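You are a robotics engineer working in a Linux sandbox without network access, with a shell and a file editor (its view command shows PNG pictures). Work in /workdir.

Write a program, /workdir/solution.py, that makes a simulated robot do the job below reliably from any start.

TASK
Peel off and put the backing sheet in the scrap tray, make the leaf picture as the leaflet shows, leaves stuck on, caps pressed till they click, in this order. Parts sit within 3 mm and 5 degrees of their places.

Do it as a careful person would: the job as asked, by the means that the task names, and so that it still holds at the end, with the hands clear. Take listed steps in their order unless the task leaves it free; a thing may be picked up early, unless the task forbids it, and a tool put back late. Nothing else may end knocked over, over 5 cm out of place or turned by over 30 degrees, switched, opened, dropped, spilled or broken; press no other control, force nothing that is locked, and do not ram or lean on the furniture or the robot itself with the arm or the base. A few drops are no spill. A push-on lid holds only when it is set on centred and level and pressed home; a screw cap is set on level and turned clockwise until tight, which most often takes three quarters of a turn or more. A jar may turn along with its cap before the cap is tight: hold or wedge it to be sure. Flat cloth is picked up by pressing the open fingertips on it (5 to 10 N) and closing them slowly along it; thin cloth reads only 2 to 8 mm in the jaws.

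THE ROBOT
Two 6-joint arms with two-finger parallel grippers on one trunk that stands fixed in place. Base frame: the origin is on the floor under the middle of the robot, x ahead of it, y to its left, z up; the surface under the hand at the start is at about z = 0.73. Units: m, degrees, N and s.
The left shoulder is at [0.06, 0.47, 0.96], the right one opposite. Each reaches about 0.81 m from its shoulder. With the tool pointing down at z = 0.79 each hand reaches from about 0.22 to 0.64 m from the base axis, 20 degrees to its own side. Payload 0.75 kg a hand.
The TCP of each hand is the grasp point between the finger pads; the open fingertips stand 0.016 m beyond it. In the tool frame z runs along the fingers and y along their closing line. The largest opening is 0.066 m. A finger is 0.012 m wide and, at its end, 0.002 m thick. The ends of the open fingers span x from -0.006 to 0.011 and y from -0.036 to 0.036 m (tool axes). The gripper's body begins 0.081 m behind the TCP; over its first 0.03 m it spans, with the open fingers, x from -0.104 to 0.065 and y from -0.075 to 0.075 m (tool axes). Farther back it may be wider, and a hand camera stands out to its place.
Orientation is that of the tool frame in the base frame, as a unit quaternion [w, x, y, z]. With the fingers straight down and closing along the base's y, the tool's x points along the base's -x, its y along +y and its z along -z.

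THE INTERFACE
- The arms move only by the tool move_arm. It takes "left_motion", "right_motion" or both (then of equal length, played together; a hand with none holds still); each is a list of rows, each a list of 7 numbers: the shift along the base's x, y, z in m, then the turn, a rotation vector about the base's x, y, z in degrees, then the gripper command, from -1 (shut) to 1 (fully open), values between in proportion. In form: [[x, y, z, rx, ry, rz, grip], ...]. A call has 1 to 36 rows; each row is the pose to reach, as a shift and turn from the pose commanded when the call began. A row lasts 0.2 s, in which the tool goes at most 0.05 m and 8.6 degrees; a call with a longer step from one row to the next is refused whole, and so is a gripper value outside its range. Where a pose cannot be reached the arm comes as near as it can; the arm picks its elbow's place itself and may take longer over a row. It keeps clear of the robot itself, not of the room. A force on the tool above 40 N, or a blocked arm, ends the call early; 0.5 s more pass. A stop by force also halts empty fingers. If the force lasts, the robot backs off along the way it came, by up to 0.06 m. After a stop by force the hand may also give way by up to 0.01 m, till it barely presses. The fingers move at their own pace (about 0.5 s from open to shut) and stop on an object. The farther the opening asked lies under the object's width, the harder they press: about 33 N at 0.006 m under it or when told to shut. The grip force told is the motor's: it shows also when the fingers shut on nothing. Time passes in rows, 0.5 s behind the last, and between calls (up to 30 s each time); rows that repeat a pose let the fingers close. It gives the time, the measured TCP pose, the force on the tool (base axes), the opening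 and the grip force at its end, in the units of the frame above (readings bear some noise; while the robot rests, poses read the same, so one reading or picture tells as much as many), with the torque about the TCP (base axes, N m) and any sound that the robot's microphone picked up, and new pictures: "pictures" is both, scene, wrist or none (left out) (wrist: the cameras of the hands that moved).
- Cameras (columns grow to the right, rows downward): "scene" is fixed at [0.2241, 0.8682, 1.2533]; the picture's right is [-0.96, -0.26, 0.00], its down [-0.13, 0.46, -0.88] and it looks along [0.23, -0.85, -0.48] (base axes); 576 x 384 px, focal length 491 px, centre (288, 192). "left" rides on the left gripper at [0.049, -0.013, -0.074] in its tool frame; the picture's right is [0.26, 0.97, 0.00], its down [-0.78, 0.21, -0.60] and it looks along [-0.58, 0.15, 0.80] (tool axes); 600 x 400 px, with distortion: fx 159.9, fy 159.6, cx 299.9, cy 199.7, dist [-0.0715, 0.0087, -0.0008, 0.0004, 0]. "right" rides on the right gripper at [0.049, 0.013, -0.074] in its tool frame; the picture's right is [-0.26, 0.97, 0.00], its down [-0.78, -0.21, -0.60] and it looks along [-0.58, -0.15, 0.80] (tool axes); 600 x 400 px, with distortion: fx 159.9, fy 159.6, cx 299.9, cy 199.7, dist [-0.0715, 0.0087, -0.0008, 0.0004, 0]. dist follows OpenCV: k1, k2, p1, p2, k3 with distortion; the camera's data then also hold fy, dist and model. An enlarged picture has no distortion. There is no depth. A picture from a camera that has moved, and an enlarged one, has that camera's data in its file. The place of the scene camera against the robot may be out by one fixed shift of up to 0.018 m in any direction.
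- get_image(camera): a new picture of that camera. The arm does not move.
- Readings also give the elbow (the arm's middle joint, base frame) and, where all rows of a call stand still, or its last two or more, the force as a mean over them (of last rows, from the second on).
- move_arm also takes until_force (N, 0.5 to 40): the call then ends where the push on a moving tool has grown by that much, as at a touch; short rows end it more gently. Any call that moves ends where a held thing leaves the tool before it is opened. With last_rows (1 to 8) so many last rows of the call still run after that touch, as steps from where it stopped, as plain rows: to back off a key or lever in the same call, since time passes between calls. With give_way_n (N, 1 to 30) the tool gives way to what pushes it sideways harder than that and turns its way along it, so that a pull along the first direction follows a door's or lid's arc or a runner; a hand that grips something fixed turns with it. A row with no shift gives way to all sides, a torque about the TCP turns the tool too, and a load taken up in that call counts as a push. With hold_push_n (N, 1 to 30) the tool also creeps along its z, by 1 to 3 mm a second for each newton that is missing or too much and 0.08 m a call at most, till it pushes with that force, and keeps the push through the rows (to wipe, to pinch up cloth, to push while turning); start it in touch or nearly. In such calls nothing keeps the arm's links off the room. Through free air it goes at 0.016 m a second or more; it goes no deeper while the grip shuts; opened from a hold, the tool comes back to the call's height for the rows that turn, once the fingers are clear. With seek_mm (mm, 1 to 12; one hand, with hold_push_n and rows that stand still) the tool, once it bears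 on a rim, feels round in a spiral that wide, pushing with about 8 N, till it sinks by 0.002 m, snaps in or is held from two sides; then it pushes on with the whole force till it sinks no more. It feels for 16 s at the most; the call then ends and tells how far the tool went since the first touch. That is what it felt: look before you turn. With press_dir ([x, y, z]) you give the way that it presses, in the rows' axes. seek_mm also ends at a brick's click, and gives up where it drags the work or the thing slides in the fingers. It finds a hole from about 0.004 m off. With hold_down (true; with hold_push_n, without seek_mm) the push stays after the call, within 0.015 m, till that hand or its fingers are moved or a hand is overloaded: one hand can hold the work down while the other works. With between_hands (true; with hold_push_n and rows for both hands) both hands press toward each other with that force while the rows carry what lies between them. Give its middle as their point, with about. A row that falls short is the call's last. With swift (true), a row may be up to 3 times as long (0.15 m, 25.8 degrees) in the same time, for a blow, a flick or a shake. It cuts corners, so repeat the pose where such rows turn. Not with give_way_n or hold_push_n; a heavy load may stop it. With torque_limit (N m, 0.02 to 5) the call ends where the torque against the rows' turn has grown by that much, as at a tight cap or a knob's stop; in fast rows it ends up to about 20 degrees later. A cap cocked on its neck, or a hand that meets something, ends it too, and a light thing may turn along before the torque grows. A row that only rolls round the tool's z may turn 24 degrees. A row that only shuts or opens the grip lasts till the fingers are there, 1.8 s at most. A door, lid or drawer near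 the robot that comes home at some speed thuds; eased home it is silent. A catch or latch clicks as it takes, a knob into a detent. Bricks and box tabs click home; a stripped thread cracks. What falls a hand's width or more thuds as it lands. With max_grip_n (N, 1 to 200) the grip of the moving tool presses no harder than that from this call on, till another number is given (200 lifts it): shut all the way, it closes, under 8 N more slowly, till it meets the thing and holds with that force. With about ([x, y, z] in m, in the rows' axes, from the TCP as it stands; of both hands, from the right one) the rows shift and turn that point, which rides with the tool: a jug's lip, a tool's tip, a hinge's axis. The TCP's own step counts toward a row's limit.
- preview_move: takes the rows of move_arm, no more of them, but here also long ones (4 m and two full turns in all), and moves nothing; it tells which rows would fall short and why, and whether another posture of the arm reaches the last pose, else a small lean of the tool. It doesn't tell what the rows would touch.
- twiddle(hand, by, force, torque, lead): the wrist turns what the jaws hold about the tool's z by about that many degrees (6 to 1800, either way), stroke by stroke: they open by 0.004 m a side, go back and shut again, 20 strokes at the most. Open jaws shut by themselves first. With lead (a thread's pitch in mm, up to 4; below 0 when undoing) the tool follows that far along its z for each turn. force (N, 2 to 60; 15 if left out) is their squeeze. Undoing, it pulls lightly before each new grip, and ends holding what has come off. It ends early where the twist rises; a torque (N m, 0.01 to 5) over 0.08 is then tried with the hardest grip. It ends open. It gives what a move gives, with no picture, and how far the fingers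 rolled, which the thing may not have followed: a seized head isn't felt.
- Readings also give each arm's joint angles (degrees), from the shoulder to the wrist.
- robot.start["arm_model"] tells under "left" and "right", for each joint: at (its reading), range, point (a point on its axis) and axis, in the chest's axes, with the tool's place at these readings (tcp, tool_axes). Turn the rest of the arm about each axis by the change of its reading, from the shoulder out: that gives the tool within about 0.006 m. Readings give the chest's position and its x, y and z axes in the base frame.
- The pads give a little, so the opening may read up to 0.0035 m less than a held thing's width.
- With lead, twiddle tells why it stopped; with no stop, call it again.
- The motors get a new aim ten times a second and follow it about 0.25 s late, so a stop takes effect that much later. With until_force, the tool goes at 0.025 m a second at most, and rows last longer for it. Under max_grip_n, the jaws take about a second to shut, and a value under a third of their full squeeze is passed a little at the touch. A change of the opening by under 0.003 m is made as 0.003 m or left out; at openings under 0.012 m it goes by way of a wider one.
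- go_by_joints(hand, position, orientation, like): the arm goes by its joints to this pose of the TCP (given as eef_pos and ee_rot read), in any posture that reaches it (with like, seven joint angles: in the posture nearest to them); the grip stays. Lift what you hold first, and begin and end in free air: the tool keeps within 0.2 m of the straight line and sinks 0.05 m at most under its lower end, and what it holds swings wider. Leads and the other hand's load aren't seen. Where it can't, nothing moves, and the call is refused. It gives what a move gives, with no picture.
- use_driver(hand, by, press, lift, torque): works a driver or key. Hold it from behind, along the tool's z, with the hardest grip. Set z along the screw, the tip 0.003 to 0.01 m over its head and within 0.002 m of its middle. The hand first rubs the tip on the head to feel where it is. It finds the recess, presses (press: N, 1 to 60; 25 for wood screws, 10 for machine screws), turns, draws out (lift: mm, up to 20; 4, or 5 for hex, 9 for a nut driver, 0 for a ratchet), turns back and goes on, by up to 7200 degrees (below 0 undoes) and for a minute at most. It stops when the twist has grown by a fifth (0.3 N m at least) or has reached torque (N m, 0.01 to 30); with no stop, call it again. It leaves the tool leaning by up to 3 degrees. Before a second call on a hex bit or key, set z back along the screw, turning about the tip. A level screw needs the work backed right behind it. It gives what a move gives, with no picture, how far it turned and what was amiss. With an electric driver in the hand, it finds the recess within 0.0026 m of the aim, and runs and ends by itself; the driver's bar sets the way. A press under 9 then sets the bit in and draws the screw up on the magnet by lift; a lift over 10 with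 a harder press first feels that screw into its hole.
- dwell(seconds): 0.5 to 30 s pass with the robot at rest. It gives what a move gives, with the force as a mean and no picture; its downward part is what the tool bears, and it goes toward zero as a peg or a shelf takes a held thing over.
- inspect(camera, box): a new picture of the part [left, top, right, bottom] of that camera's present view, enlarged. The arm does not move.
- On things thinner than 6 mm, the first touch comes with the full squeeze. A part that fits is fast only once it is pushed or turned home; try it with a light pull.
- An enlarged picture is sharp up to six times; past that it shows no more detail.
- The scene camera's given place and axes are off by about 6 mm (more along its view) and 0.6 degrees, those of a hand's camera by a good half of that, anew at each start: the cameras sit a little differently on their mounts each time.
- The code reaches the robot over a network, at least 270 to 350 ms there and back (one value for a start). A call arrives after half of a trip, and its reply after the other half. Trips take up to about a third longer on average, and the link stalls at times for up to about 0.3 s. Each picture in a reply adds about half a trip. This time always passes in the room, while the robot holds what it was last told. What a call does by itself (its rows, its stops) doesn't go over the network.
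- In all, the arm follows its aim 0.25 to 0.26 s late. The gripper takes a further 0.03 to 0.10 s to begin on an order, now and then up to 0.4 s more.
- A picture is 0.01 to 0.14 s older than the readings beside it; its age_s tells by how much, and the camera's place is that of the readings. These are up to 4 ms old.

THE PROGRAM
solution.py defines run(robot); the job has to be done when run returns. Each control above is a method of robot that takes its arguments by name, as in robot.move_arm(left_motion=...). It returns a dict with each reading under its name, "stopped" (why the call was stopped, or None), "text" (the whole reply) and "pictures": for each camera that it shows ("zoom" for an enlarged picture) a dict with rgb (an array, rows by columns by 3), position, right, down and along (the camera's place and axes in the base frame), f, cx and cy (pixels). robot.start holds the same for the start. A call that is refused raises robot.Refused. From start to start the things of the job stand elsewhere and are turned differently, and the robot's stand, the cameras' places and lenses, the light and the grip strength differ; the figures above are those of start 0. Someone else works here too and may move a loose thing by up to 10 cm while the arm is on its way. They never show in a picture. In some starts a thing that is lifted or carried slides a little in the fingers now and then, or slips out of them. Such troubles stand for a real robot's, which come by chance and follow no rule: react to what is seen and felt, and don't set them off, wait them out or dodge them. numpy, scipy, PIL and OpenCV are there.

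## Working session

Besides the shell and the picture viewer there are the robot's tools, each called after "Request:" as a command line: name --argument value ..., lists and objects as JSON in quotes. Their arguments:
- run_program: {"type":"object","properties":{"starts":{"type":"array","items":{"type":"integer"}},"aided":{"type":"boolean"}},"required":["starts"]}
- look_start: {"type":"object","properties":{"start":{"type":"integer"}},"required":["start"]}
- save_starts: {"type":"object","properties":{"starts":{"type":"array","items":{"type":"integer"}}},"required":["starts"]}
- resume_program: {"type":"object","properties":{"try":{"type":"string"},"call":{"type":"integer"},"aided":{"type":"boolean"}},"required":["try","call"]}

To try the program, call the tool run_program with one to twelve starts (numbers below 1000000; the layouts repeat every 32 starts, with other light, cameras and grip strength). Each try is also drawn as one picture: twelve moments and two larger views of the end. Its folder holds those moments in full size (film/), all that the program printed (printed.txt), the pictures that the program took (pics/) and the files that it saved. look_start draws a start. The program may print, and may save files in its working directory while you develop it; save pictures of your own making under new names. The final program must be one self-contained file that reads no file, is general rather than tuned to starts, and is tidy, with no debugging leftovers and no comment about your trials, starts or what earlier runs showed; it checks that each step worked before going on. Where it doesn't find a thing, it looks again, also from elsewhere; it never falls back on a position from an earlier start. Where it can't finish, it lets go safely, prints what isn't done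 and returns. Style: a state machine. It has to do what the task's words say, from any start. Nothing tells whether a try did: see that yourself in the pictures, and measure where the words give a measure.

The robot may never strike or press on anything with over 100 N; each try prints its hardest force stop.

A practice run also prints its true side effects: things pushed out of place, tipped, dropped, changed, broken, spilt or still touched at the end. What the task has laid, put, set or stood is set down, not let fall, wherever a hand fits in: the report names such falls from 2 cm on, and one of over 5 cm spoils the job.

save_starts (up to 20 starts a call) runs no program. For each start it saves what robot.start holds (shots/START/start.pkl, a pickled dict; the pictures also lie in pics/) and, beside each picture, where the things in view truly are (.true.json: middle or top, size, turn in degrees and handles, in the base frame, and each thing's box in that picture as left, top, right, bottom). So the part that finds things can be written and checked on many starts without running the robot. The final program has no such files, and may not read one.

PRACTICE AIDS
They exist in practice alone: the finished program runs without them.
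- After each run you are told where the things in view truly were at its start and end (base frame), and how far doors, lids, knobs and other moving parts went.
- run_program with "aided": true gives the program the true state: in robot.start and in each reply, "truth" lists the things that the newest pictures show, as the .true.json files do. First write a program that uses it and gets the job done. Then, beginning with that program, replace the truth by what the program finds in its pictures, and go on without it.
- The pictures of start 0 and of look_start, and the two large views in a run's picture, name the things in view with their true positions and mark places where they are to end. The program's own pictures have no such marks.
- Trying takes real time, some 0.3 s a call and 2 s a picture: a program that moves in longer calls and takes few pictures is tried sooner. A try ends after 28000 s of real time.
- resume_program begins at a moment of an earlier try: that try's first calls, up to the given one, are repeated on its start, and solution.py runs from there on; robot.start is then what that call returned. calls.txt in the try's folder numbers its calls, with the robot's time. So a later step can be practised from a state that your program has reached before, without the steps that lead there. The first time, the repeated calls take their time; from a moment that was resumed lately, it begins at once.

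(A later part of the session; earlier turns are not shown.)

```bash
cd /workdir; cat src/d_parts.py
```

```text
# ---------------------------------------------------------------- the parts

TABLE_Z = 0.730
BOARD_Z = 0.739
MAT_Z = 0.740
TILTS = np.arange(-30, 43, 6) * DEG
CORNERS = np.array([(-1, 1, 0), (-1, -1, 0), (1, 1, 0), (1, -1, 0)], float)
PIN_AT = 0.083
WINDOW_HALF = 0.035
WINDOW_AT = 0.041

NARROW_LEAF = MM * np.array([
    (-21.4, -17.8), (-22.4, -14.5), (-23.7, -9.6), (-22.2, -7), (-21, -1.8), (-21.7, 0), (-25.8, 1.6), (-17.8, 5.4),
    (-18, 6.8), (-20, 7.1), (-27.8, 5.6), (-28, 6.6), (-25.2, 8.2), (-19.7, 9.4), (-14.8, 9), (-15, 17.6),
    (-8.2, 19.2), (-0.4, 24), (4.8, 25), (5.6, 21.9), (6.4, 21.4), (12.6, 21.6), (19.2, 23), (18.2, 20),
    (23.8, 15.6), (28, 13.6), (23.5, 10.3), (22, 6.4), (14.8, 4.2), (14.1, 3.2), (19.7, -0.4), (22.2, -2.6),
    (22.3, -5.7), (24, -9.2), (23.8, -13.4), (12.2, -15), (4.9, -12), (4.3, -13.1), (3.4, -21.4), (1.9, -25),
    (-6.2, -22.4), (-8.8, -23.2), (-13.1, -14), (-17, -16.2), (-20, -18.2)])
BROAD_LEAF = MM * np.array([
    (10.2, -27.7), (2.4, -27), (-0.6, -27.8), (-2.9, -23.1), (-7.4, -19), (-8.2, -20), (-9.7, -26), (-13.2, -13.8),
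    (-20.9, -15.2), (-24.4, -14.8), (-26, -13), (-19.6, -12.8), (-15, -11.2), (-19.4, -10.4), (-25, -8.5),
    (-24.8, -7.3), (-22, -6), (-21.6, -4), (-26.4, 3.2), (-25.8, 6.7), (-26.1, 12.5), (-23.7, 11.4), (-18.8, 10.6),
    (-15.8, 20.5), (-13.6, 20.1), (-5.4, 27.9), (-3.5, 23.8), (-0.8, 20.7), (-1.2, 12.3), (3.1, 16), (7.6, 19.5),
    (10.5, 17.8), (16.6, 18.5), (17.6, 14.3), (16.9, 11.6), (17.3, 7.7), (11, 0.8), (11.2, -0.6), (14.7, -0.3),
    (19.6, -1.2), (23, -4.8), (25.8, -5.4), (26.4, -6.8), (21.2, -12.6), (18.9, -14), (18.9, -15.4), (20.7, -17.8),
    (10.4, -18.4), (8.1, -19.5), (8.2, -21.6)])

# The leaflet's picture, in its order: colour, hue, outline, window of the frame, turn.
DESIGN = (("red", 5 * DEG, NARROW_LEAF, (1, 1), 25 * DEG),
          ("green", 95 * DEG, BROAD_LEAF, (1, -1), -25 * DEG),
          ("orange", 32 * DEG, BROAD_LEAF[::-1] * [1, -1], (-1, 1), 40 * DEG),
          ("purple", 285 * DEG, NARROW_LEAF[::-1] * [1, -1], (-1, -1), -35 * DEG))


def polygon_edges(corners, step):
    """Edges along a clockwise polygon at z = 0."""
    corners = np.c_[corners, np.zeros(len(corners))]
    runs = np.roll(corners, -1, 0) - corners
    counts = (length(runs) / step).astype(int)
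    return Edges.joined(Edges(start + times((np.arange(count) + 0.5) / count, run), unit(run), np.cross(UP, unit(run)))
                        for start, run, count in zip(corners, runs, counts) if count)


def square_edges(half, corner, centre=0 * UP, sense=1):
    """The sides of a square, short of its corners; a hole has the sense -1."""
    run = np.linspace(corner - half, half - corner, int((half - corner) / 0.002) + 1)
    return Edges.joined(Edges(centre + half * side + times(run, np.cross(UP, side)), np.cross(UP, side), sense * side)
                        for side in (AHEAD, LEFT, -AHEAD, -LEFT))


def ring_edges(radius, z, count):
    outward = along(np.arange(count) * 2 * np.pi / count)
    return Edges(radius * outward + UP * z, np.cross(UP, outward), outward)


def turned_outline(profile, eye, step):
    """The outline of a convex turned body, whose profile holds radii and heights, as seen from the eye."""
    points = np.vstack([ring_edges(radius, z, 48).points for radius, z in profile])
    sight = unit(-eye)
    across = unit(np.cross(sight, [0.8, 0.6, 0.0]))
    flat = (points - eye) @ np.c_[across, np.cross(sight, across)] / ((points - eye) @ sight)[:, None]
    hull = points[cv2.convexHull(flat.astype(np.float32), returnPoints=False)[:, 0]]
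    runs = np.roll(hull, -1, 0) - hull
    spans = length(np.cross(runs, sight))
    marks, ends = np.arange(step / 2, spans.sum(), step), np.cumsum(spans)
    piece = np.searchsorted(ends, marks)
    points = hull[piece] + times(1 - (ends[piece] - marks) / spans[piece], runs[piece])
    return Edges(points, unit(runs[piece]), unit(np.cross(runs[piece], sight)))


def crossing(points, eye, z):
    """Where the lines of sight through the points cross the level z."""
    drop = points[:, 2:] - eye[2]
    return (eye + (points - eye) * (z - eye[2]) / np.where(np.abs(drop) < 1e-6, -1e-6, drop))[:, :2]


def tilt_cost(tilts):
    return 0.25 * np.abs(tilts) / TILTS[-1]


class Part(Body):
    """A flat thing. Its origin is the middle of its top; wall is how much of its sides shows.

    It is taken at one of its holds, tool poses in its own frame, or up to leeway higher, with the fingers
    open by gap; slack is how far it may shift in them, droop how far it may sink in them unseen, and play
    how far it may shift on its base."""

    name, thick, wall, droop, leeway, symmetry, least_match = "", 0.0, 0.0, 0.0, 0.0, np.pi / 2, 0.42
    holds, hold_costs, gap, slack, play = None, None, OPENING, spread_of(0.001, 2 * DEG), spread_of()

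    def clearance(self, xy):
        """Distance of points, in its own frame, from its outline; below zero inside."""
        return np.abs(xy).max(-1) - self.half

    def distance(self, points):
        """How far the points lie beside it."""
        return self.clearance(((points - self.pose.p) @ self.pose.R)[..., :2])

    @property
    def top(self):
        return self.pose.p[2]

    def silhouette(self, eye):
        edges = self.outline
        facing = ((eye - edges.points) * edges.outward).sum(1) > 0
        points = edges.points - times(self.wall * facing, UP)
        clear = [self.clearance(crossing(points + 0.0007 * edges.outward, eye, -depth)) > 0
                 for depth in (0, self.wall / 2, self.wall)]
        return Edges(points, edges.tangents, edges.outward)[np.all(clear, 0)]

    def covers(self, points, eye):
        points, eye = self.pose.inverse()(points), self.pose.inverse()(eye)
        return np.any([(points[:, 2] < z + 0.001) & (self.clearance(crossing(points, eye, z)) < 0.003)
                       for z in (0, -self.thick / 2, -self.thick)], 0) & (self.thick > 0)

    def surroundings(self, margin=0.005):
        """The corners of a level square round it."""
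        return self.pose.p + CORNERS * (self.half + margin)

    def close_ups(self, eye):
        """The sets of points to be enlarged while it is held over its place."""
        return [self.surroundings(0.006)]

    def alike(self, pose):
        """The poses that look the same as this one."""
        return pose[..., None] @ Pose.flat(0 * UP, np.arange(0, 2 * np.pi - 1e-6, self.symmetry))

    def nearest_to(self, pose):
        """Its pose, turned to the look-alike that is nearest to the given one."""
        spin = (self.pose.inverse() @ pose).yaw
        return self.pose @ Pose.flat(0 * UP, spin - wrap(spin, self.symmetry))

    def guesses(self, view, centre, half):
        """Poses near the centre at which it seems to show."""
        return search(view, [self], np.r_[centre[:2], BOARD_Z + 0.003 + self.thick], half)

    def stances(self, guess):
        """The ways it may rest: axes, height of its origin over the floor, spread, and how unusual that is."""
        return [(turn(UP * guess.yaw), self.thick, lying(0.003 + self.half / 30, 4 * DEG), 0.0),
                (guess.R, self.thick + 0.004, spread_of(0.004, (0.004 / self.half, 0.004 / self.half, 4 * DEG)), 0.12)]

    def evidence(self, view):
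        """How much the view speaks for or against its present stance, apart from its outline."""
        return 0.0

    @property
    def underside(self):
        run = np.arange(-self.half, self.half, 0.003)
        points = lattice(run, run, -self.thick)
        return points[self.clearance(points[..., :2]) < -0.001]

    def misfit(self, floor, level):
        """How badly its stance on this level suits the heights of the floor: it can't reach into it, or float."""
        points = self.pose(self.underside)
        rise = floor(points) - points[:, 2]
        return min(3 * np.mean(rise > 0.0025), 0.4) + 0.1 * (rise.max() < -0.002)

    def gripped(self, hold):
        """Its pose in the tool frame, once the fingers have shut on it."""
        return hold


class Board(Part):
    """The work board; it lies at a fixed place round its mat."""

    place = Pose((-0.06, 0, BOARD_Z - MAT_Z))

    def clearance(self, xy):
        return (np.abs(xy) - [0.175, 0.36]).max(-1)


class Stands(Part):
    """The board's row of four low stands for the leaves."""

    place = Pose((-0.17, 0, 0.747 - MAT_Z))

    def clearance(self, xy):
        return np.hypot(xy[..., 0], np.abs(np.abs(xy[..., 1]) - 0.09) - 0.045) - 0.011


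class Mat(Part):
    name, half = "mat", 0.105
    contrast = np.array([[0.9, 0.1, 0.0, 0.0]])

    def __init__(self):
        super().__init__(outline=square_edges(self.half, 0.003))


class Panel(Part):
    name, half, thick = "panel", 0.092, 0.006
    place, contrast = Pose(UP * thick), np.array([[0.4, 0.0, -1.0, 0.0]])

    def __init__(self):
        super().__init__(outline=square_edges(self.half, 0.003))


class Sheet(Part):
    """The backing sheet; one corner stands up as a tab.

    Fingers with the first of the leans lie flat on the tab; with more, they prise the sheet off as they shut."""

    name, half, thick, droop = "backing sheet", 0.077, 0.0003, 0.012
    contrast = np.array([[-0.4, 0.0, -0.1, 0.0], [-0.9, 0.0, -0.1, 0.0], [0.0, 0.0, -1.0, 0.0]])
    tab, leans, gap = np.array([-0.056, -0.056, 0.011]), np.arange(-10, 41, 2.5) * DEG, 0.026

    def __init__(self):
        super().__init__(outline=square_edges(self.half, 0.008))
        axes = turn(times(self.leans, along(-np.pi / 4))) @ tool_axes(-np.pi / 4)
        self.holds, self.hold_costs = Pose(self.tab, axes) @ Pose(-FINGER_TIP), self.leans - self.leans[0]

    def silhouette(self, eye):
        return self.outline[:0] if self.base else self.outline

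    def distance(self, points):
        return length((points - self.pose(self.tab))[..., :2]) - 0.025

    @property
    def top(self):
        return self.pose.p[2] + 0.03

    def gripped(self, hold):
        return self.holds[0].inverse()

    def bluer_beside(self, view):
        """Whether what shows past its near edge is bluer than itself, as the tray is and the panel isn't."""
        strips = self.pose(lattice([-self.half - 0.008, -self.half + 0.017], np.arange(-0.03, 0.031, 0.005)))
        beside, own = np.median(view.sample(view.project(strips))[..., 3], axis=1)
        return beside > 1.2 * own


class Tray(Part):
    name, half, thick, depth, taper = "scrap tray", 0.1, 0.02, 0.016, 0.2
    contrast = np.array([[1.0, -0.8, 0.0, 0.0]])

    def __init__(self):
        super().__init__(outline=square_edges(self.half, 0.016))

    def silhouette(self, eye):
        edges = self.outline
        facing = ((eye - edges.points) * edges.outward).sum(1) > eye[2] * self.taper
        return Edges(edges.points - times(facing * self.thick, UP + self.taper * edges.outward),
                     edges.tangents, edges.outward)

    def stances(self, guess):
        return super().stances(guess)[:1]

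    def distance(self, points):
        return np.abs(super().distance(points) + 0.003) - 0.003

    def contains(self, points):
        return super().distance(points) < 0

    def covers(self, points, eye):
        at_rim = crossing(self.pose.inverse()(points), self.pose.inverse()(eye), 0)
        return super().covers(points, eye) & ~(self.contains(points) & (self.clearance(at_rim) < -0.007))


class Frame(Part):
    name, half, thick, wall = "frame", 0.092, 0.008, 0.008
    place, gap, play, least_match = Pose(UP * thick), 0.022, lying(0.001, 0.4 * DEG), 0.56
    slack = spread_of((0.001, 0.0003, 0.001), (0.5 * DEG, 1 * DEG, 0.5 * DEG))

    def __init__(self):
        windows = [square_edges(WINDOW_HALF, 0.006, corner * WINDOW_AT, -1) for corner in CORNERS]
        super().__init__(outline=Edges.joined([square_edges(self.half, 0.003), *windows]))
        offsets, tilts = np.array([0.018, 0.024, 0.032, 0.045, 0.06])[:, None], TILTS[3:]
        self.holds = pads_at(times(offsets, -AHEAD) - UP * 0.003, 0, tilts, 0.0035).listed()
        self.hold_costs = (6 * (offsets - offsets[0]) + tilt_cost(tilts)).ravel()

    def silhouette(self, eye):
        edges = super().silhouette(eye)
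        return edges[np.abs(edges.points).max(1) < PIN_AT] if self.base else edges

    def clearance(self, xy):
        return np.maximum(super().clearance(xy), WINDOW_HALF - np.abs(np.abs(xy) - WINDOW_AT).max(-1))

    def close_ups(self, eye):
        holes = sorted(self.pose(CORNERS * PIN_AT), key=lambda hole: length(hole - eye))
        box = np.vstack([CORNERS * 0.014, CORNERS * 0.014 - UP * 0.027])
        return [*super().close_ups(eye), holes[0] + box, holes[1] + box]

    def gripped(self, hold):
        square = turn(np.cross(hold.R[:, 1], LEFT)) @ hold.R
        return Pose(square @ hold.R.T @ hold.p * [1, 0, 1], square)


class Leaf(Part):
    half, thick, wall, symmetry, speck, cell = 0.03, 0.006, 0.003, 2 * np.pi, 0.004, 0.0002
    contrast = np.array([[0.4, 0.4, 0.2, 0.0], [0.0, 0.0, 0.0, -0.7]])

    def __init__(self, colour, hue, polygon, window, yaw):
        super().__init__(outline=polygon_edges(polygon, 0.0018))
        self.name, self.hue, self.polygon = f"{colour} leaf", hue, polygon
        self.place = Pose.flat((*np.multiply(window, WINDOW_AT), self.thick), yaw)
        inside = cv2.fillPoly(np.zeros((400, 400), np.uint8), [np.round(polygon / self.cell + 200).astype(np.int32)], 1)
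        self.distances = self.cell * (cv2.distanceTransform(1 - inside, cv2.DIST_L2, 5)
                                      - cv2.distanceTransform(inside, cv2.DIST_L2, 5))
        points, headings, costs = self._firm_lines()
        tilts = TILTS[2:]
        self.holds = pads_at(points[:, None, None], headings[:, None, None] + [[0], [np.pi]], tilts, 0.0029).listed()
        self.hold_costs = (costs[:, None, None] - costs.min() + tilt_cost([tilts, tilts])).ravel()

    def _firm_lines(self):
        """Closing lines between two opposite tips that stay firm when the fingers come a little off.

        Those that pass far from its middle cost more, since the finger that touches first turns it."""
        edges = polygon_edges(self.polygon, 0.0002)
        headings, offsets, band = np.arange(-10, 190, 2) * DEG, np.arange(-18, 18.1, 0.5) * MM, 0.0047
        slopes, middles = np.zeros((2, len(headings), len(offsets)))
        for row, axes in enumerate(turn(times(headings, UP))):
            points, outward = edges.points @ axes, edges.outward @ axes
            on_pad = np.abs(points[:, 0] - offsets[:, None]) < band
            touches = [np.where(on_pad, side * points[:, 1], -1).argmax(1) for side in (1, -1)]
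            line = unit(points[touches[0]] - points[touches[1]])
            for touch, side in zip(touches, (1, -1)):
                at_rim = np.abs(points[touch, 0] - offsets) > band - 0.0003
                normal = np.where(at_rim[:, None], outward[touch], side * LEFT)
                slopes[row] = np.maximum(slopes[row], np.arccos(np.clip(side * (normal * line).sum(1), -1, 1)))
            middles[row] = (points[touches[0], 1] + points[touches[1], 1]) / 2
        costs = 0.3 * maximum_filter(slopes, (3, 9)) + 0.7 * uniform_filter(slopes, (5, 11)) + 8 * np.abs(offsets)
        rows, columns = np.transpose([(row, column) for row, column in peaks(-costs, (7, 15), -0.145, 20)
                                      if 0 < headings[row] + DEG < np.pi])
        costs += 0.4 * (np.abs(offsets) > 0.006)
        points = np.c_[offsets[columns], middles[rows, columns], np.full(len(rows), -0.0015)]
        return Pose.flat(0 * UP, headings[rows])(points), headings[rows], costs[rows, columns]

    @property
    def underside(self):
        """It is thinner toward its rim."""
        points = super().underside
        return points + times((length(points[:, :2]) > self.half / 2) * (self.thick - self.wall), UP)

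    def guesses(self, view, centre, half):
        return [guess for guess in super().guesses(view, centre, half) if not self._other_colour(view, guess)]

    def _other_colour(self, view, guess):
        _, colours, seen = view.from_above(guess.p, 0.014, 0.001)
        tint = (colours[..., :3] * seen[..., None]).sum((0, 1)) @ along(np.arange(3) * 120 * DEG)
        hues = np.array([row[1] for row in DESIGN])
        clear = length(tint) > 0.07 * (colours[..., :3] * seen[..., None]).sum()
        return clear and abs(wrap(bearing(tint) - self.hue)) > np.abs(wrap(bearing(tint) - hues)).min() + 12 * DEG

    def clearance(self, xy):
        cells = np.round(xy / self.cell + 200)
        inner = np.clip(cells, 0, 399).astype(int)
        return self.distances[inner[..., 1], inner[..., 0]] + self.cell * length(cells - inner)


class Hole(Body):
    """The hole in the open end of a cap; it is darker or yellower than its rim."""

    half, radius = 0.02, 0.00295
    contrast = np.array([[0.2, 0.8, 0.0, 0.0], [0.0, 0.0, 0.0, 1.0]])

    def __init__(self, pose):
        super().__init__(pose, spread_of(0.0005), ring_edges(self.radius, 0, 24))


class Cap(Part):
    """Its origin is its middle, and its z points to its closed end."""

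    name, half, thick, symmetry, least_match = "cap", 0.0075, 0.006, 10 * DEG, 0.3
    holds, hold_costs, gap = pads_at(0 * UP, 0, TILTS, 0.004), tilt_cost(TILTS), 0.028
    slack = spread_of((0.0003, 0.0001, 0.0003), (0, 1.5 * DEG, 0))
    profile = MM * np.array([(7.37, -5.9), (7.37, 3.9), (4.4, 5.9)])

    @property
    def contrast(self):
        """When it lies upside down, its flat end may glare."""
        glare = self.pose.lean > 150 * DEG
        return np.array([[0.0, 0.0, 0.0, 1.0], [0.0, -0.3 - 0.5 * glare, -0.5 * glare, 0.0]])

    @property
    def leeway(self):
        return 0.004 * (self.pose.lean < 15 * DEG)

    def distance(self, points):
        return length((points - self.pose.p)[..., :2]) - self.half - 0.002 * np.sin(self.pose.lean)

    @property
    def top(self):
        return self.pose.p[2] + self.thick

    def silhouette(self, eye):
        return turned_outline(self.profile, eye, 0.001)

    def evidence(self, view):
        return self._hole_seen(view) - 0.7 * self._brass_outside(view)

    def _brass_outside(self, view):
        """The share of its outline that has brass on the outer side."""
        edges = self.edges_in(view)
        if not len(edges):
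            return 0.0
        blueness = view.sample(view.project(edges.points + times([[-0.0015], [0.0012]], edges.outward)))[..., 3]
        inner, outer = np.median(blueness, 1)
        return np.mean(blueness[1] < min(0.6 * inner + 0.4 * outer, 0.8 * outer))

    def _hole_seen(self, view):
        hole = Hole(self.pose @ Pose(-UP * self.thick))
        if unit(hole.pose.inverse()(view.pose.p))[2] > -0.25:
            return 0.0
        fit_edges([view], [hole], tries=4)
        return (hole.match - 0.45) * min(hole.in_sight / 12, 1)

    def covers(self, points, eye):
        return length(np.cross(unit(points - eye), self.pose.p - eye)) < 0.009

    def guesses(self, view, centre, half):
        """Brass is the least blue thing on the table."""
        points, colours, seen = view.from_above(np.r_[centre[:2], BOARD_Z + 0.003], half + 0.02, 0.001)
        blueness = cv2.morphologyEx(gaussian_filter(colours[..., 3], 0.8), cv2.MORPH_OPEN, disc(3))
        depth = seen * (1 - blueness / np.maximum(cv2.morphologyEx(blueness * seen, cv2.MORPH_CLOSE, disc(15)), 1))
        scale = np.maximum(0.14, 0.5 * maximum_filter(gaussian_filter(depth, 2.0), 31))
        shape = gaussian_filter(np.clip(depth / scale - 0.5, 0, 1), 5.5)
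        likely = (gaussian_filter(depth, 4.0) > 0.17) & (np.abs(points - centre)[..., :2].max(-1) < half)
        return [Pose(points[index]) for index in peaks(shape, 15, 0.3, 200) if likely[index]][:12]

    def stances(self, guess):
        def leaning(lean, count):
            return turn(times(np.arange(count) * 2 * np.pi / count, UP)) @ turn(LEFT * lean)

        return ([(np.eye(3), self.thick, lying(0.003, 0), 0.0), (turn(LEFT * np.pi), self.thick, lying(0.003, 0), 0.03)]
                + [(axes, self.half, lying(0.002, 18 * DEG), 0.08) for axes in leaning(np.pi / 2, 8)]
                + [(axes, 0.009, spread_of(0.002, (0.15, 0.15, 0)), 0.1) for axes in leaning(35 * DEG, 6)])

    def misfit(self, floor, level):
        """It can't reach into something higher, overhang an edge, or lean on nothing."""
        rise = floor(self.pose.p + CORNERS * 0.004) - level
        rim = self.pose(ring_edges(self.half, -self.thick, 24).points)
        unborne = 10 * DEG < self.pose.lean < 60 * DEG and floor(rim[rim[:, 2].argmax()], 0.004) < level + 0.003
        return np.mean(0.4 * (rise > 0.002) + 0.1 * (rise < -0.002)) + 0.25 * unborne

    def gripped(self, hold):
        return Pose(hold.p * [1, 0, 1], turn(np.cross(hold.R[:, 2], unit(hold.R[:, 2] * [1, 0, 1]))) @ hold.R)


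class Pin(Part):
    """A corner pin of the panel; its origin is the middle of its top."""

    name, half, height, symmetry = "pin", 0.0023, 0.015, 10 * DEG
    holds, hold_costs, gap = pads_at(-0.007 * UP, 0, TILTS, 0.004), tilt_cost(TILTS), 0.016
    contrast = np.array([[0.0, 0.0, 0.0, 1.0]])
    profile = MM * np.array([(2.3, -15.0), (2.3, -1.0), (1.3, 0.0)])

    def __init__(self, corner):
        super().__init__()
        self.place = Pose(corner * PIN_AT + UP * self.height)
        self.seat = Pose(UP * (Frame.thick + Cap.thick - self.height))

    def silhouette(self, eye):
        """Its top, and its foot, which shows till the frame is on."""
        edges = turned_outline(self.profile, eye, 0.0005)
        return edges[(edges.points[:, 2] > -0.004) | (np.abs(edges.points[:, 2] + 0.011) < 0.0035)]
```

```bash
cd /workdir; cat src/g_plan.py src/h_worker.py
```

```text
# ---------------------------------------------------------------- choosing hands and holds

DETOUR = 0.25
IMPOSSIBLE = 10.0
HEADINGS = np.arange(-120, 121, 10) * DEG

# A hand takes a part from start to goal; tool is its pose in the frame of the part.
Way = namedtuple("Way", "hand tool start goal cost")
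Slide = namedtuple("Slide", "legs panel cost")


def price(effort):
    return effort + 5 * np.maximum(effort - 0.85, 0) + IMPOSSIBLE * (effort > 1.4)


class Planner:
    """Weighs the ways to move a part. An effort of 1 is about the most that an arm can do."""

    def __init__(self, scene, hands):
        self.scene, self.hands = scene, hands

    def efforts(self, part, poses, crowded=True):
        """The effort of each hand and hold (the last two axes) with the part at these poses."""
        tools = poses[..., None] @ part.holds
        crowding = self.scene.crowding(tools, part) if crowded else 0
        return np.stack([np.hypot(hand.strain(tools), crowding) for hand in self.hands], -2)

    def easiest(self, part, poses, crowded=True):
        return self.efforts(part, part.alike(poses), crowded).min(-3)

    @staticmethod
    def cost(part, first, second):
        return part.hold_costs + price(np.maximum(first, second)) + 0.2 * np.minimum(first, second)

    def laying(self, part, panels):
        """The least cost of bringing the part from where it lies to its place, for each pose of the panel."""
        at_places = self.easiest(part, panels @ part.place, False)
        return self.cost(part, self.easiest(part, part.pose), at_places).min((-2, -1))

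    def way(self, part, goal, dragged=False):
        """The best way to the goal or, unless the part is dragged, to a pose that looks like it."""
        starts, goals = part.alike(part.pose), part.alike(goal)
        swings = np.abs(wrap(starts.yaw[:, None] - goals.yaw))
        swings = np.where(np.eye(len(swings), dtype=bool) | (not dragged), swings * part.half, 2 * IMPOSSIBLE)
        costs = self.cost(part, self.efforts(part, starts)[:, None], self.efforts(part, goals, not dragged))
        costs += swings[..., None, None]
        start, end, hand, hold = best = lowest(costs)
        return Way(self.hands[hand], part.holds[hold], starts[start], goals[end], costs[best])

    def free_spots(self, part):
        """Points on the board with room for the part and the fingers."""
        scene, room = self.scene, part.half + 0.018
        points = scene.mat.pose(lattice(np.arange(-0.21, 0.08, 0.024), np.arange(-0.33, 0.331, 0.033),
                                        BOARD_Z - MAT_Z)).reshape(-1, 3)
        bare = scene.floor(points, room, part) < BOARD_Z + 0.0005
        return points[bare & (scene.board.distance(points) < -room + 0.002)]

    def relay(self, part, goal):
        """The best pose at which to put the part down and take it anew on its way, and the cost of both legs."""
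        yaws = np.arange(0, part.symmetry - 1e-6, 20 * DEG)
        stops = Pose.flat(self.free_spots(part)[:, None] + UP * part.thick, yaws).listed()
        if not len(stops.p):
            return None, 2 * IMPOSSIBLE
        at_stops = self.easiest(part, stops, False)
        legs = [self.cost(part, self.easiest(part, end), at_stops).min((-2, -1)) for end in (part.pose, goal)]
        costs = 0.4 * legs[0] + legs[1] + 0.1 * length(stops.p - part.pose.p)
        return stops[costs.argmin()], costs.min() + DETOUR

    def righting(self, cap):
        """The way that turns a fallen cap most nearly upright, to a spot where the hand can lean either way."""
        axis, grip = cap.pose.R[:, 2], Pose(UP * 0.003 - FINGER_TIP)
        headings = np.r_[HEADINGS, wrap(bearing(axis) + np.array([0, np.pi]))]
        skews = np.abs(along(headings + np.pi / 2) @ axis)
        picks = Pose(cap.pose.p, tool_axes(headings[:, None], TILTS)) @ grip
        spots = self.free_spots(cap)[:, None, None] + UP * 0.009
        puts = Pose(spots, tool_axes(HEADINGS[::2, None], TILTS)) @ grip
        leans = np.abs(wrap(np.arctan2(along(headings) @ axis, axis[2])[:, None, None] + TILTS[:, None] - TILTS))
        turns = 0.4 * leans + np.where(leans < 100 * DEG, np.clip(leans / DEG - 20, 0, 16) / 16, 1 + leans / 4)
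        options = []
        for hand in self.hands:
            at_puts = np.hypot(hand.strain(puts), self.scene.crowding(puts, cap)).max(-1)
            put = lowest(at_puts + 0.5 * length(spots[:, 0] - cap.pose.p))
            at_picks = np.hypot(hand.strain(picks), self.scene.crowding(picks, cap))
            effort = price(np.maximum(at_picks, at_puts[put])) + price(3 * skews)[:, None]
            heading, first, last = best = lowest(effort[..., None] + turns)
            tool = cap.pose.inverse() @ picks[heading, first]
            goal = puts[put][last] @ cap.gripped(tool.inverse())
            goal = goal.raised(cap.half * np.sin(goal.lean) + cap.thick * abs(np.cos(goal.lean)) - 0.009)
            way = Way(hand, tool, cap.pose, goal, effort[heading, first])
            options.append((way.cost + turns[best], way))
        return min(options, key=lambda option: option[0])[1]

    def drag(self, handle, starts, goal):
        """The least cost of sliding the panel, held by the handle, from each of the starts to the goal."""
        first, second = (self.efforts(handle, handle.alike(panel @ handle.local), False) for panel in (starts, goal))
        return self.cost(handle, first, second).min((-3, -2, -1))

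    def slides(self):
        """Where the panel can be slid; the first choice is to leave it."""
        scene = self.scene
        slides = [Slide([], scene.panel.pose, 0.0)]
        for legs in self._by_frame() if scene.frame.base else self._by_pins():
            stops = [scene.panel.pose] + [goal for _, goal in legs]
            if legs and all(map(self.clear_for_panel, stops, stops[1:])):
                costs = [DETOUR + 0.2 * self.drag(handle, start, goal) + 0.5 * length(goal.p - start.p)
                         for start, (handle, goal) in zip(stops, legs)]
                slides.append(Slide(legs, stops[-1], sum(costs)))
        return slides, Pose([slide.panel.p for slide in slides], [slide.panel.R for slide in slides])

    def _by_frame(self):
        scene = self.scene
        for x, y in product(np.arange(-0.06, 0.001, 0.02), np.arange(-0.16, 0.161, 0.04)):
            goal = scene.mat.pose @ Pose((x, y, scene.panel.thick))
            yield [(scene.frame, goal)] * int(length(goal.p - scene.panel.pose.p) > 0.015)

    def _by_pins(self):
        """A pin takes the panel along its own diagonal without turning it. Pushes come before pulls."""
        scene = self.scene
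        here = CORNERS[:2] @ scene.mat.pose.inverse()(scene.panel.pose.p) / 2
        for there in product((0, 0.02, 0.03, 0.04, 0.05), repeat=2):
            legs, pose = [], scene.panel.pose
            for amount, index in sorted(zip(there - here, (0, 1))):
                if abs(amount) > 0.009:
                    pose = pose @ Pose(CORNERS[index] * amount)
                    legs.append((scene.pins[index], pose))
            yield legs

    def clear_for_panel(self, start, goal):
        panel = self.scene.panel
        rim = square_edges(panel.half, 0).points
        swept = np.linspace(start(rim), goal(rim), 16)[4:]
        return self.scene.floor(swept, 0.005, panel).max() < MAT_Z + 0.001

    def best_slide(self, steps):
        """The slide that pays best. Each of the steps ahead gives its costs for an array of the panel's poses."""
        slides, panels = self.slides()
        legs = (np.abs((panels.p[:, None] - panels.p) @ self.scene.mat.pose.R @ CORNERS[:2].T) > 0.018).sum(-1)
        ahead = np.zeros(len(slides))
        for costs_with in reversed(steps):
            ahead = costs_with(panels) ** 2 + (ahead + 1.3 * DETOUR * legs).min(1)
        return slides[np.argmin(ahead + [slide.cost for slide in slides])]

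    def next_cap(self, caps, pins):
        """Shares the caps out among the pins. Returns the next cap, its pin, and the slide that comes first."""
        slides, panels = self.slides()
        at_caps = np.array([self.easiest(cap, cap.pose) for cap in caps])
        at_pins = np.array([self.easiest(caps[0], panels @ pin.local @ pin.seat, False) for pin in pins])
        direct = self.cost(Cap, at_caps[:, None, None], at_pins).min((-2, -1))
        relayed = self.cost(Cap, 0.1, at_pins).min((-2, -1)) + DETOUR + 0.1
        pairs = np.minimum(direct, relayed) + [slide.cost for slide in slides]
        each = np.arange(len(caps))
        order = min(permutations(range(len(pins)), len(caps)), key=lambda order: pairs[each, order].min(1).sum())
        costs = pairs[each, order]
        if (costs.argmin(1) == 0).any():
            slide, cap = 0, np.where(costs.argmin(1) == 0, costs[:, 0], np.inf).argmin()
        else:
            slide = np.minimum(costs, costs.min(1, keepdims=True) + DETOUR).sum(0).argmin()
            cap = (costs[:, slide] - costs.min(1)).argmin()
        return caps[cap], pins[order[cap]], slides[slide]
# ---------------------------------------------------------------- looking, taking and putting

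CLEAR_Z = 0.805
HOVER = 0.035
REGION_HALF = 0.115
NEAR_REGIONS = [(-0.17, y) for y in (-0.1, -0.31, 0.1, 0.31)]
FAR_REGIONS = [(0.05, y) for y in (0.31, 0.1, -0.1, -0.31)]
PROBES = [0 * UP] * 2 + [0.0018 * along(angle * DEG) for angle in (180, 60, 300, 0, 240, 120)]


class Worker:
    """The two hands at work, one at a time; the other waits at the side."""

    def __init__(self, robot):
        self.link, self.scene = Link(robot), Scene()
        self.hands = self.left, self.right = [Hand(self.link, side) for side in SHOULDER]
        self.planner = Planner(self.scene, self.hands)
        self.hand, self.origin, self.handled = self.left, None, None

    def travel(self, goal):
        """Goes up, across and down."""
        ways = [pose.raised(CLEAR_Z - pose(FINGER_TIP)[2]) for pose in (self.hand.pose, goal)
                if pose(FINGER_TIP)[2] < CLEAR_Z - 0.004]
        self.hand.move(*ways, goal, step=0.035)

    def park(self):
        self.travel(Pose((0.3, 0.44 * self.hand.sign, 0.98), tool_axes(0)))
        self.hand.open_to(OPENING)

    def use(self, hand):
        if hand is not self.hand:
            self.park()
            self.hand = hand
        if not hand.calibrated:
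            self._calibrate()
        if not hand.located:
            self._locate()
        return hand

    def _calibrate(self):
        """Tries the fingertips against one background after another."""
        hand = self.hand
        for heading, tilt in ((30, 25), (0, 0), (55, 40), (-20, 45), (10, -15)):
            self.travel(tips_at((0.38, 0.42 * hand.sign, 1.0), hand.sign * heading * DEG, tilt * DEG))
            if hand.calibrate():
                return
        raise Setback(f"the {hand.side} camera doesn't make out the fingertips")

    def _locate(self):
        """Finds the mat, or once that is known, the hand's own place against it."""
        hand, scene = self.hand, self.scene
        for x, y, heading in ((0.4, 0.07, -12), (0.35, 0.16, -25), (0.45, -0.03, -5), (0.42, 0.2, -10)):
            if scene.known:
                x, y = scene.mat.pose((x - 0.53, y * hand.sign, 0))[:2] * [1, hand.sign]
            self.travel(tips_at((x, y * hand.sign, 1.0), heading * hand.sign * DEG, 12 * DEG))
            if scene.known or scene.find_mat(hand):
                scene.look(hand, scene.mat.surroundings(0.02))
                if scene.mat.match > 0.5 and scene.mat.in_sight > 100:
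                    hand.located = True
                    return
        raise Setback(f"the {hand.side} camera doesn't find the mat")

    def view(self, point, distance, slant, *focus):
        """Looks at a point from this far, and from about this far off the vertical, where things don't glare."""
        headings = HEADINGS[7:-7, None]
        tools = Pose(point, tool_axes(headings, TILTS)) @ Pose(np.array([0.085, 0, -1]) * distance - [0.049, 0, -0.074])
        costs = [2 * hand.strain(tools) + np.abs(TILTS + 5 * DEG - slant) + 0.1 * np.abs(headings)
                 + 0.6 * length(point - SHOULDER[hand.side]) + 0.08 * (hand is not self.hand) for hand in self.hands]
        hand, heading, tilt = lowest(costs)
        self.use(self.hands[hand])
        self.travel(tools[heading, tilt])
        self.hand.open_to(OPENING)
        return self.scene.look(self.hand, *focus)

    def sweep(self, parts, centres, distance=0.27, slant=22 * DEG):
        """Looks round each centre in turn, till all the parts are found."""
        scene = self.scene
        for centre in centres:
            missing = [part for part in parts if part not in scene.known]
            if not missing:
                return
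            wide, close = self.view(centre, distance, slant, centre + CORNERS * REGION_HALF)
            for part in missing:
                view, half = (wide, 0.3) if part.half > 0.05 else (close, REGION_HALF)
                if not scene.find(self.hand, part, view, centre, half) and part in scene.caps:
                    break

    def regions(self, places):
        return [self.scene.mat.pose((x, y, 0)) for x, y in places]

    def require(self, part):
        """Looks for a part that isn't known: where it was last, then everywhere, then from elsewhere."""
        last = [np.r_[part.pose.p[:2], MAT_Z]] if part.local else []
        for distance, slant in ((0.24, 22 * DEG), (0.3, 34 * DEG), (0.22, -8 * DEG)):
            self.sweep([part], last, distance, slant)
        for distance, slant in ((0.24, 26 * DEG), (0.22, 5 * DEG)):
            self.sweep([part], self.regions(NEAR_REGIONS + FAR_REGIONS), distance, slant)
        if part not in self.scene.known:
            raise Setback(f"the {part.name} is nowhere to be seen")

    def look_at_panel(self, *focus):
        """A look before something is put on the panel, or done to it."""
        before, views = self.scene.panel.pose, self.scene.look(self.hand, *focus)
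        if not self.scene.find_panel(views[0]):
            raise Setback("the panel doesn't show where it was")
        if length(self.scene.panel.pose.p - before.p) > 0.015:
            raise Setback("the panel has been moved")
        return views

    def reach_for(self, part, way):
        """Brings the open fingers round the part; they stay higher where they may bear on something beside it."""
        if way.cost >= IMPOSSIBLE:
            self.scene.doubt(part)
            raise Setback(f"no hand can take the {part.name} where it should go")
        hand, scene = self.use(way.hand), self.scene
        self.travel((way.start @ way.tool).raised(HOVER))
        self.handled, failures = part, scene.failures(way.start @ way.tool)
        scene.failed_reaches.append(way.start @ way.tool)
        hand.open_to(part.gap)
        if part.base:
            self.look_at_panel(part.surroundings(0.015))
        elif not scene.find(hand, part, scene.look(hand, part.surroundings(0.02))[1], way.start.p, 0.02, [way.start]):
            raise Setback(f"the {part.name} isn't where it was")
        change = part.nearest_to(way.start) - way.start
        if length(change[:3]) > 0.012 or length(change[3:]) > 20 * DEG:
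            raise Setback(f"the {part.name} lies otherwise than it seemed")
        lift = min(scene.clash(part.nearest_to(way.start) @ way.tool, part) + 0.0015 * failures, part.leeway)
        for height in (0.012, 0):
            tool = (part.nearest_to(way.start) @ way.tool).raised(lift + height)
            hand.move(tool.raised(0.002))
            hand.settle(tool, across=0.0012, height=0.001 + height / 5, angle=1.5 * DEG)
            scene.look(hand, (hand.pose @ way.tool.inverse()).p + CORNERS * min(part.half + 0.008, 0.06))
            if part.in_sight > 20 and part.match < 0.2:
                scene.doubt(part)
                raise Setback(f"the {part.name} isn't under the fingers")
        hand.settle((part.nearest_to(way.start) @ way.tool).raised(lift), across=0.0015, height=0.001, angle=2 * DEG)
        scene.failed_reaches.pop()
        return hand

    def pick(self, part, way):
        hand = self.reach_for(part, way)
        self.origin = part.nearest_to(way.start)
        hand.open_to(0)
        self.scene.forget(part)
        part.put(self.origin, spread_of())
        if hand.gap < 0.006 and part is not self.scene.sheet:
            raise Setback(f"the fingers missed the {part.name}")
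        hand.held, hand.hold = part, part.gripped(hand.pose.inverse() @ self.origin)

    def over(self, target, height=0.0):
        """The tool pose that has the held part this far over the target."""
        return (target.pose @ self.hand.hold.inverse()).raised(height)

    def landing(self, target, height):
        """The same, but if the part has slid up between the fingertips, it is their height that counts."""
        tool = self.over(target)
        tips = tool(np.vstack([PAD[1:3] + side * LEFT * self.hand.gap / 2 for side in (1, -1)]))
        return tool.raised(height + max(np.max(self.scene.floor(tips) - tips[:, 2]), 0))

    def carry(self, target):
        """Lifts the held part just over all that is in the way, and takes it over the target."""
        hand, part = self.hand, self.hand.held
        start, goal = (hand.pose @ hand.hold).p, target.pose.p
        highest = self.scene.floor(np.linspace(start, goal, 40), 1.2 * part.half + 0.012).max()
        level = highest + part.thick + part.droop + 0.013
        hand.move(hand.pose.raised(max(level - start[2], 0.004)))
        hand.move(self.over(target, level - goal[2]))

    def look_at_held(self, target):
        hand = self.hand
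        hand.held.pose = hand.pose @ hand.hold
        focus = hand.held.close_ups(hand.pose(hand.mount.p))
        views = self.look_at_panel(*focus) if target.base else self.scene.look(hand, *focus)
        if hand.held.in_sight > 20 and hand.held.match < 0.2:
            raise Setback(f"the {hand.held.name} has shifted in the fingers")
        return views

    def set_down(self, target):
        """Lowers the held part onto the target and lets go."""
        hand = self.hand
        for height in (0.009, 0.003):
            self.look_at_held(target)
            if height > 0.005:
                hand.move(self.landing(target, height + 0.002))
            hand.settle(self.landing(target, height), hand.hold.p, across=0.0008, height=0.001 + height / 5)
        hand.settle(self.landing(target, 0.0004), hand.hold.p, across=0.0007, height=0.0009)
        self.let_go()

    def let_go(self):
        hand, part = self.hand, self.hand.held
        hand.relax()
        part.put(hand.pose @ hand.hold, spread_of())
        hand.held = None
        hand.open_to(part.gap)
        hand.move(hand.pose.raised(0.025))

    def shift(self, part, way):
        """Puts the part down elsewhere on the board."""
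        self.pick(part, way)
        target = Body(way.goal)
        self.carry(target)
        self.set_down(target)
        view = self.scene.look(self.hand, part.surroundings(0.03))[1]
        self.scene.find(self.hand, part, view, part.pose.p, 0.03, [part.pose])
        self.require(part)

    def fetch(self, part, base, place):
        """Takes the part and carries it over a place on the base, by way of a stop if that is easier."""
        way = self.planner.way(part, base.pose @ place)
        if way.cost > DETOUR + 0.2 and part.half < 0.05:
            stop, cost = self.planner.relay(part, base.pose @ place)
            if cost < way.cost:
                self.shift(part, self.planner.way(part, stop))
                way = self.planner.way(part, base.pose @ place)
        target = Body()
        target.put(way.goal, spread_of(), base)
        self.pick(part, way)
        self.carry(target)
        return target

    def thread(self, target, depth):
        """Feels the held part down over pins that enter it by this depth. Returns the tool pose that seats it.

        If they block it, the height at which they do tells how far the pictures err along the line of sight."""
        hand, bias = self.hand, 0 * UP
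        angle = min(0.0008 / hand.held.half, 1.5 * DEG)
        for probe in PROBES:
            aside = bias + turn(UP * heading_of(hand.pose)) @ probe
            for _ in range(3):
                hand.settle(self.over(target, depth + 0.004).shifted(aside), hand.hold.p, 0.0006, 0.0012, angle)
                before = self.over(target) - hand.pose
                self.look_at_held(target)
                if length((self.over(target) - hand.pose - before)[:2]) < 0.0004:
                    break
            seated = self.over(target).shifted(aside)
            height = self.sink(seated, angle)
            if height < 0.0033:
                return seated
            sight = target.pose.p - hand.wide.pose.p
            bias = sight / sight[2] * np.clip(bias[2] + height - depth, 0, 0.003)
            hand.relax()
            hand.move(seated.raised(height + 0.004), trust=0.3)
        raise Setback(f"the {hand.held.name} doesn't go over the pin")

    def sink(self, goal, angle):
        """Lowers the held part in small steps, as far as it goes with ease. Returns its height over the goal."""
        hand, lead = self.hand, 0.002
        weights = np.array([0.0005, 0.0005, 0.0007, angle, angle, angle])
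        height = -hand.miss(goal, hand.hold.p)[2]
        while height > 0.0012 and lead < 0.006:
            hand.nudge(goal.raised(height - lead), hand.hold.p, weights, trust=0)
            height, before = -hand.miss(goal, hand.hold.p)[2], height
            lead = max(lead + 0.0011 - (before - height), 0.002)
        return height

    def slide(self, slide):
        for handle, goal in slide.legs:
            self.drag(handle, goal)

    def drag(self, handle, goal, exactly=False):
        """Slides the panel to the goal by a pin or by the frame."""
        panel, way = self.scene.panel, self.planner.way(handle, goal @ handle.local, dragged=True)
        hand = self.reach_for(handle, way)
        hand.open_to(0)
        if hand.gap < 0.002:
            raise Setback(f"the fingers missed the {handle.name}")
        start, sag = handle.nearest_to(way.start), hand.sag
        hold = handle.gripped(hand.pose.inverse() @ start) @ start.inverse() @ panel.pose
        tool = (goal @ hold.inverse()).raised(0.0005)
        try:
            hand.move(tool, step=0.008, trust=0.7)
            if exactly:
                hand.settle(tool, hold.p, 0.001, 0.002, 0.7 * DEG)
        finally:
            panel.put((hand.pose @ hold).levelled(panel.top), spread_of())
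            self.scene.loosen_panel(0.003, 3 * DEG)
            hand.sag = sag
        hand.relax()
        hand.open_to(handle.gap)
        hand.move(hand.pose.raised(2 * HOVER))
        self.look_at_panel()

    def back_off(self):
        """Leaves the hand empty and clear of everything; a part that it holds goes back where it was."""
        hand, part = self.hand, self.hand.held
        if part and (hand.gap > 0.004 or part is self.scene.sheet):
            try:
                self.carry(Body(self.origin))
                hand.move(self.landing(Body(self.origin), 0.004 + part.droop))
                self.sink(self.landing(Body(self.origin), 0.001), 3 * DEG)
            except Setback as setback:
                print(f"Setback: {setback}")
        if part:
            part.put(hand.pose @ hand.hold, spread_of())
            hand.held = None
        if hand.opening == 0:
            hand.open_to(self.handled.gap)
        hand.move(hand.pose.raised(max(CLEAR_Z + 0.02 - hand.pose(FINGER_TIP)[2], 0.002)))
        self.scene.loosen_panel(0.002, 1 * DEG)
```

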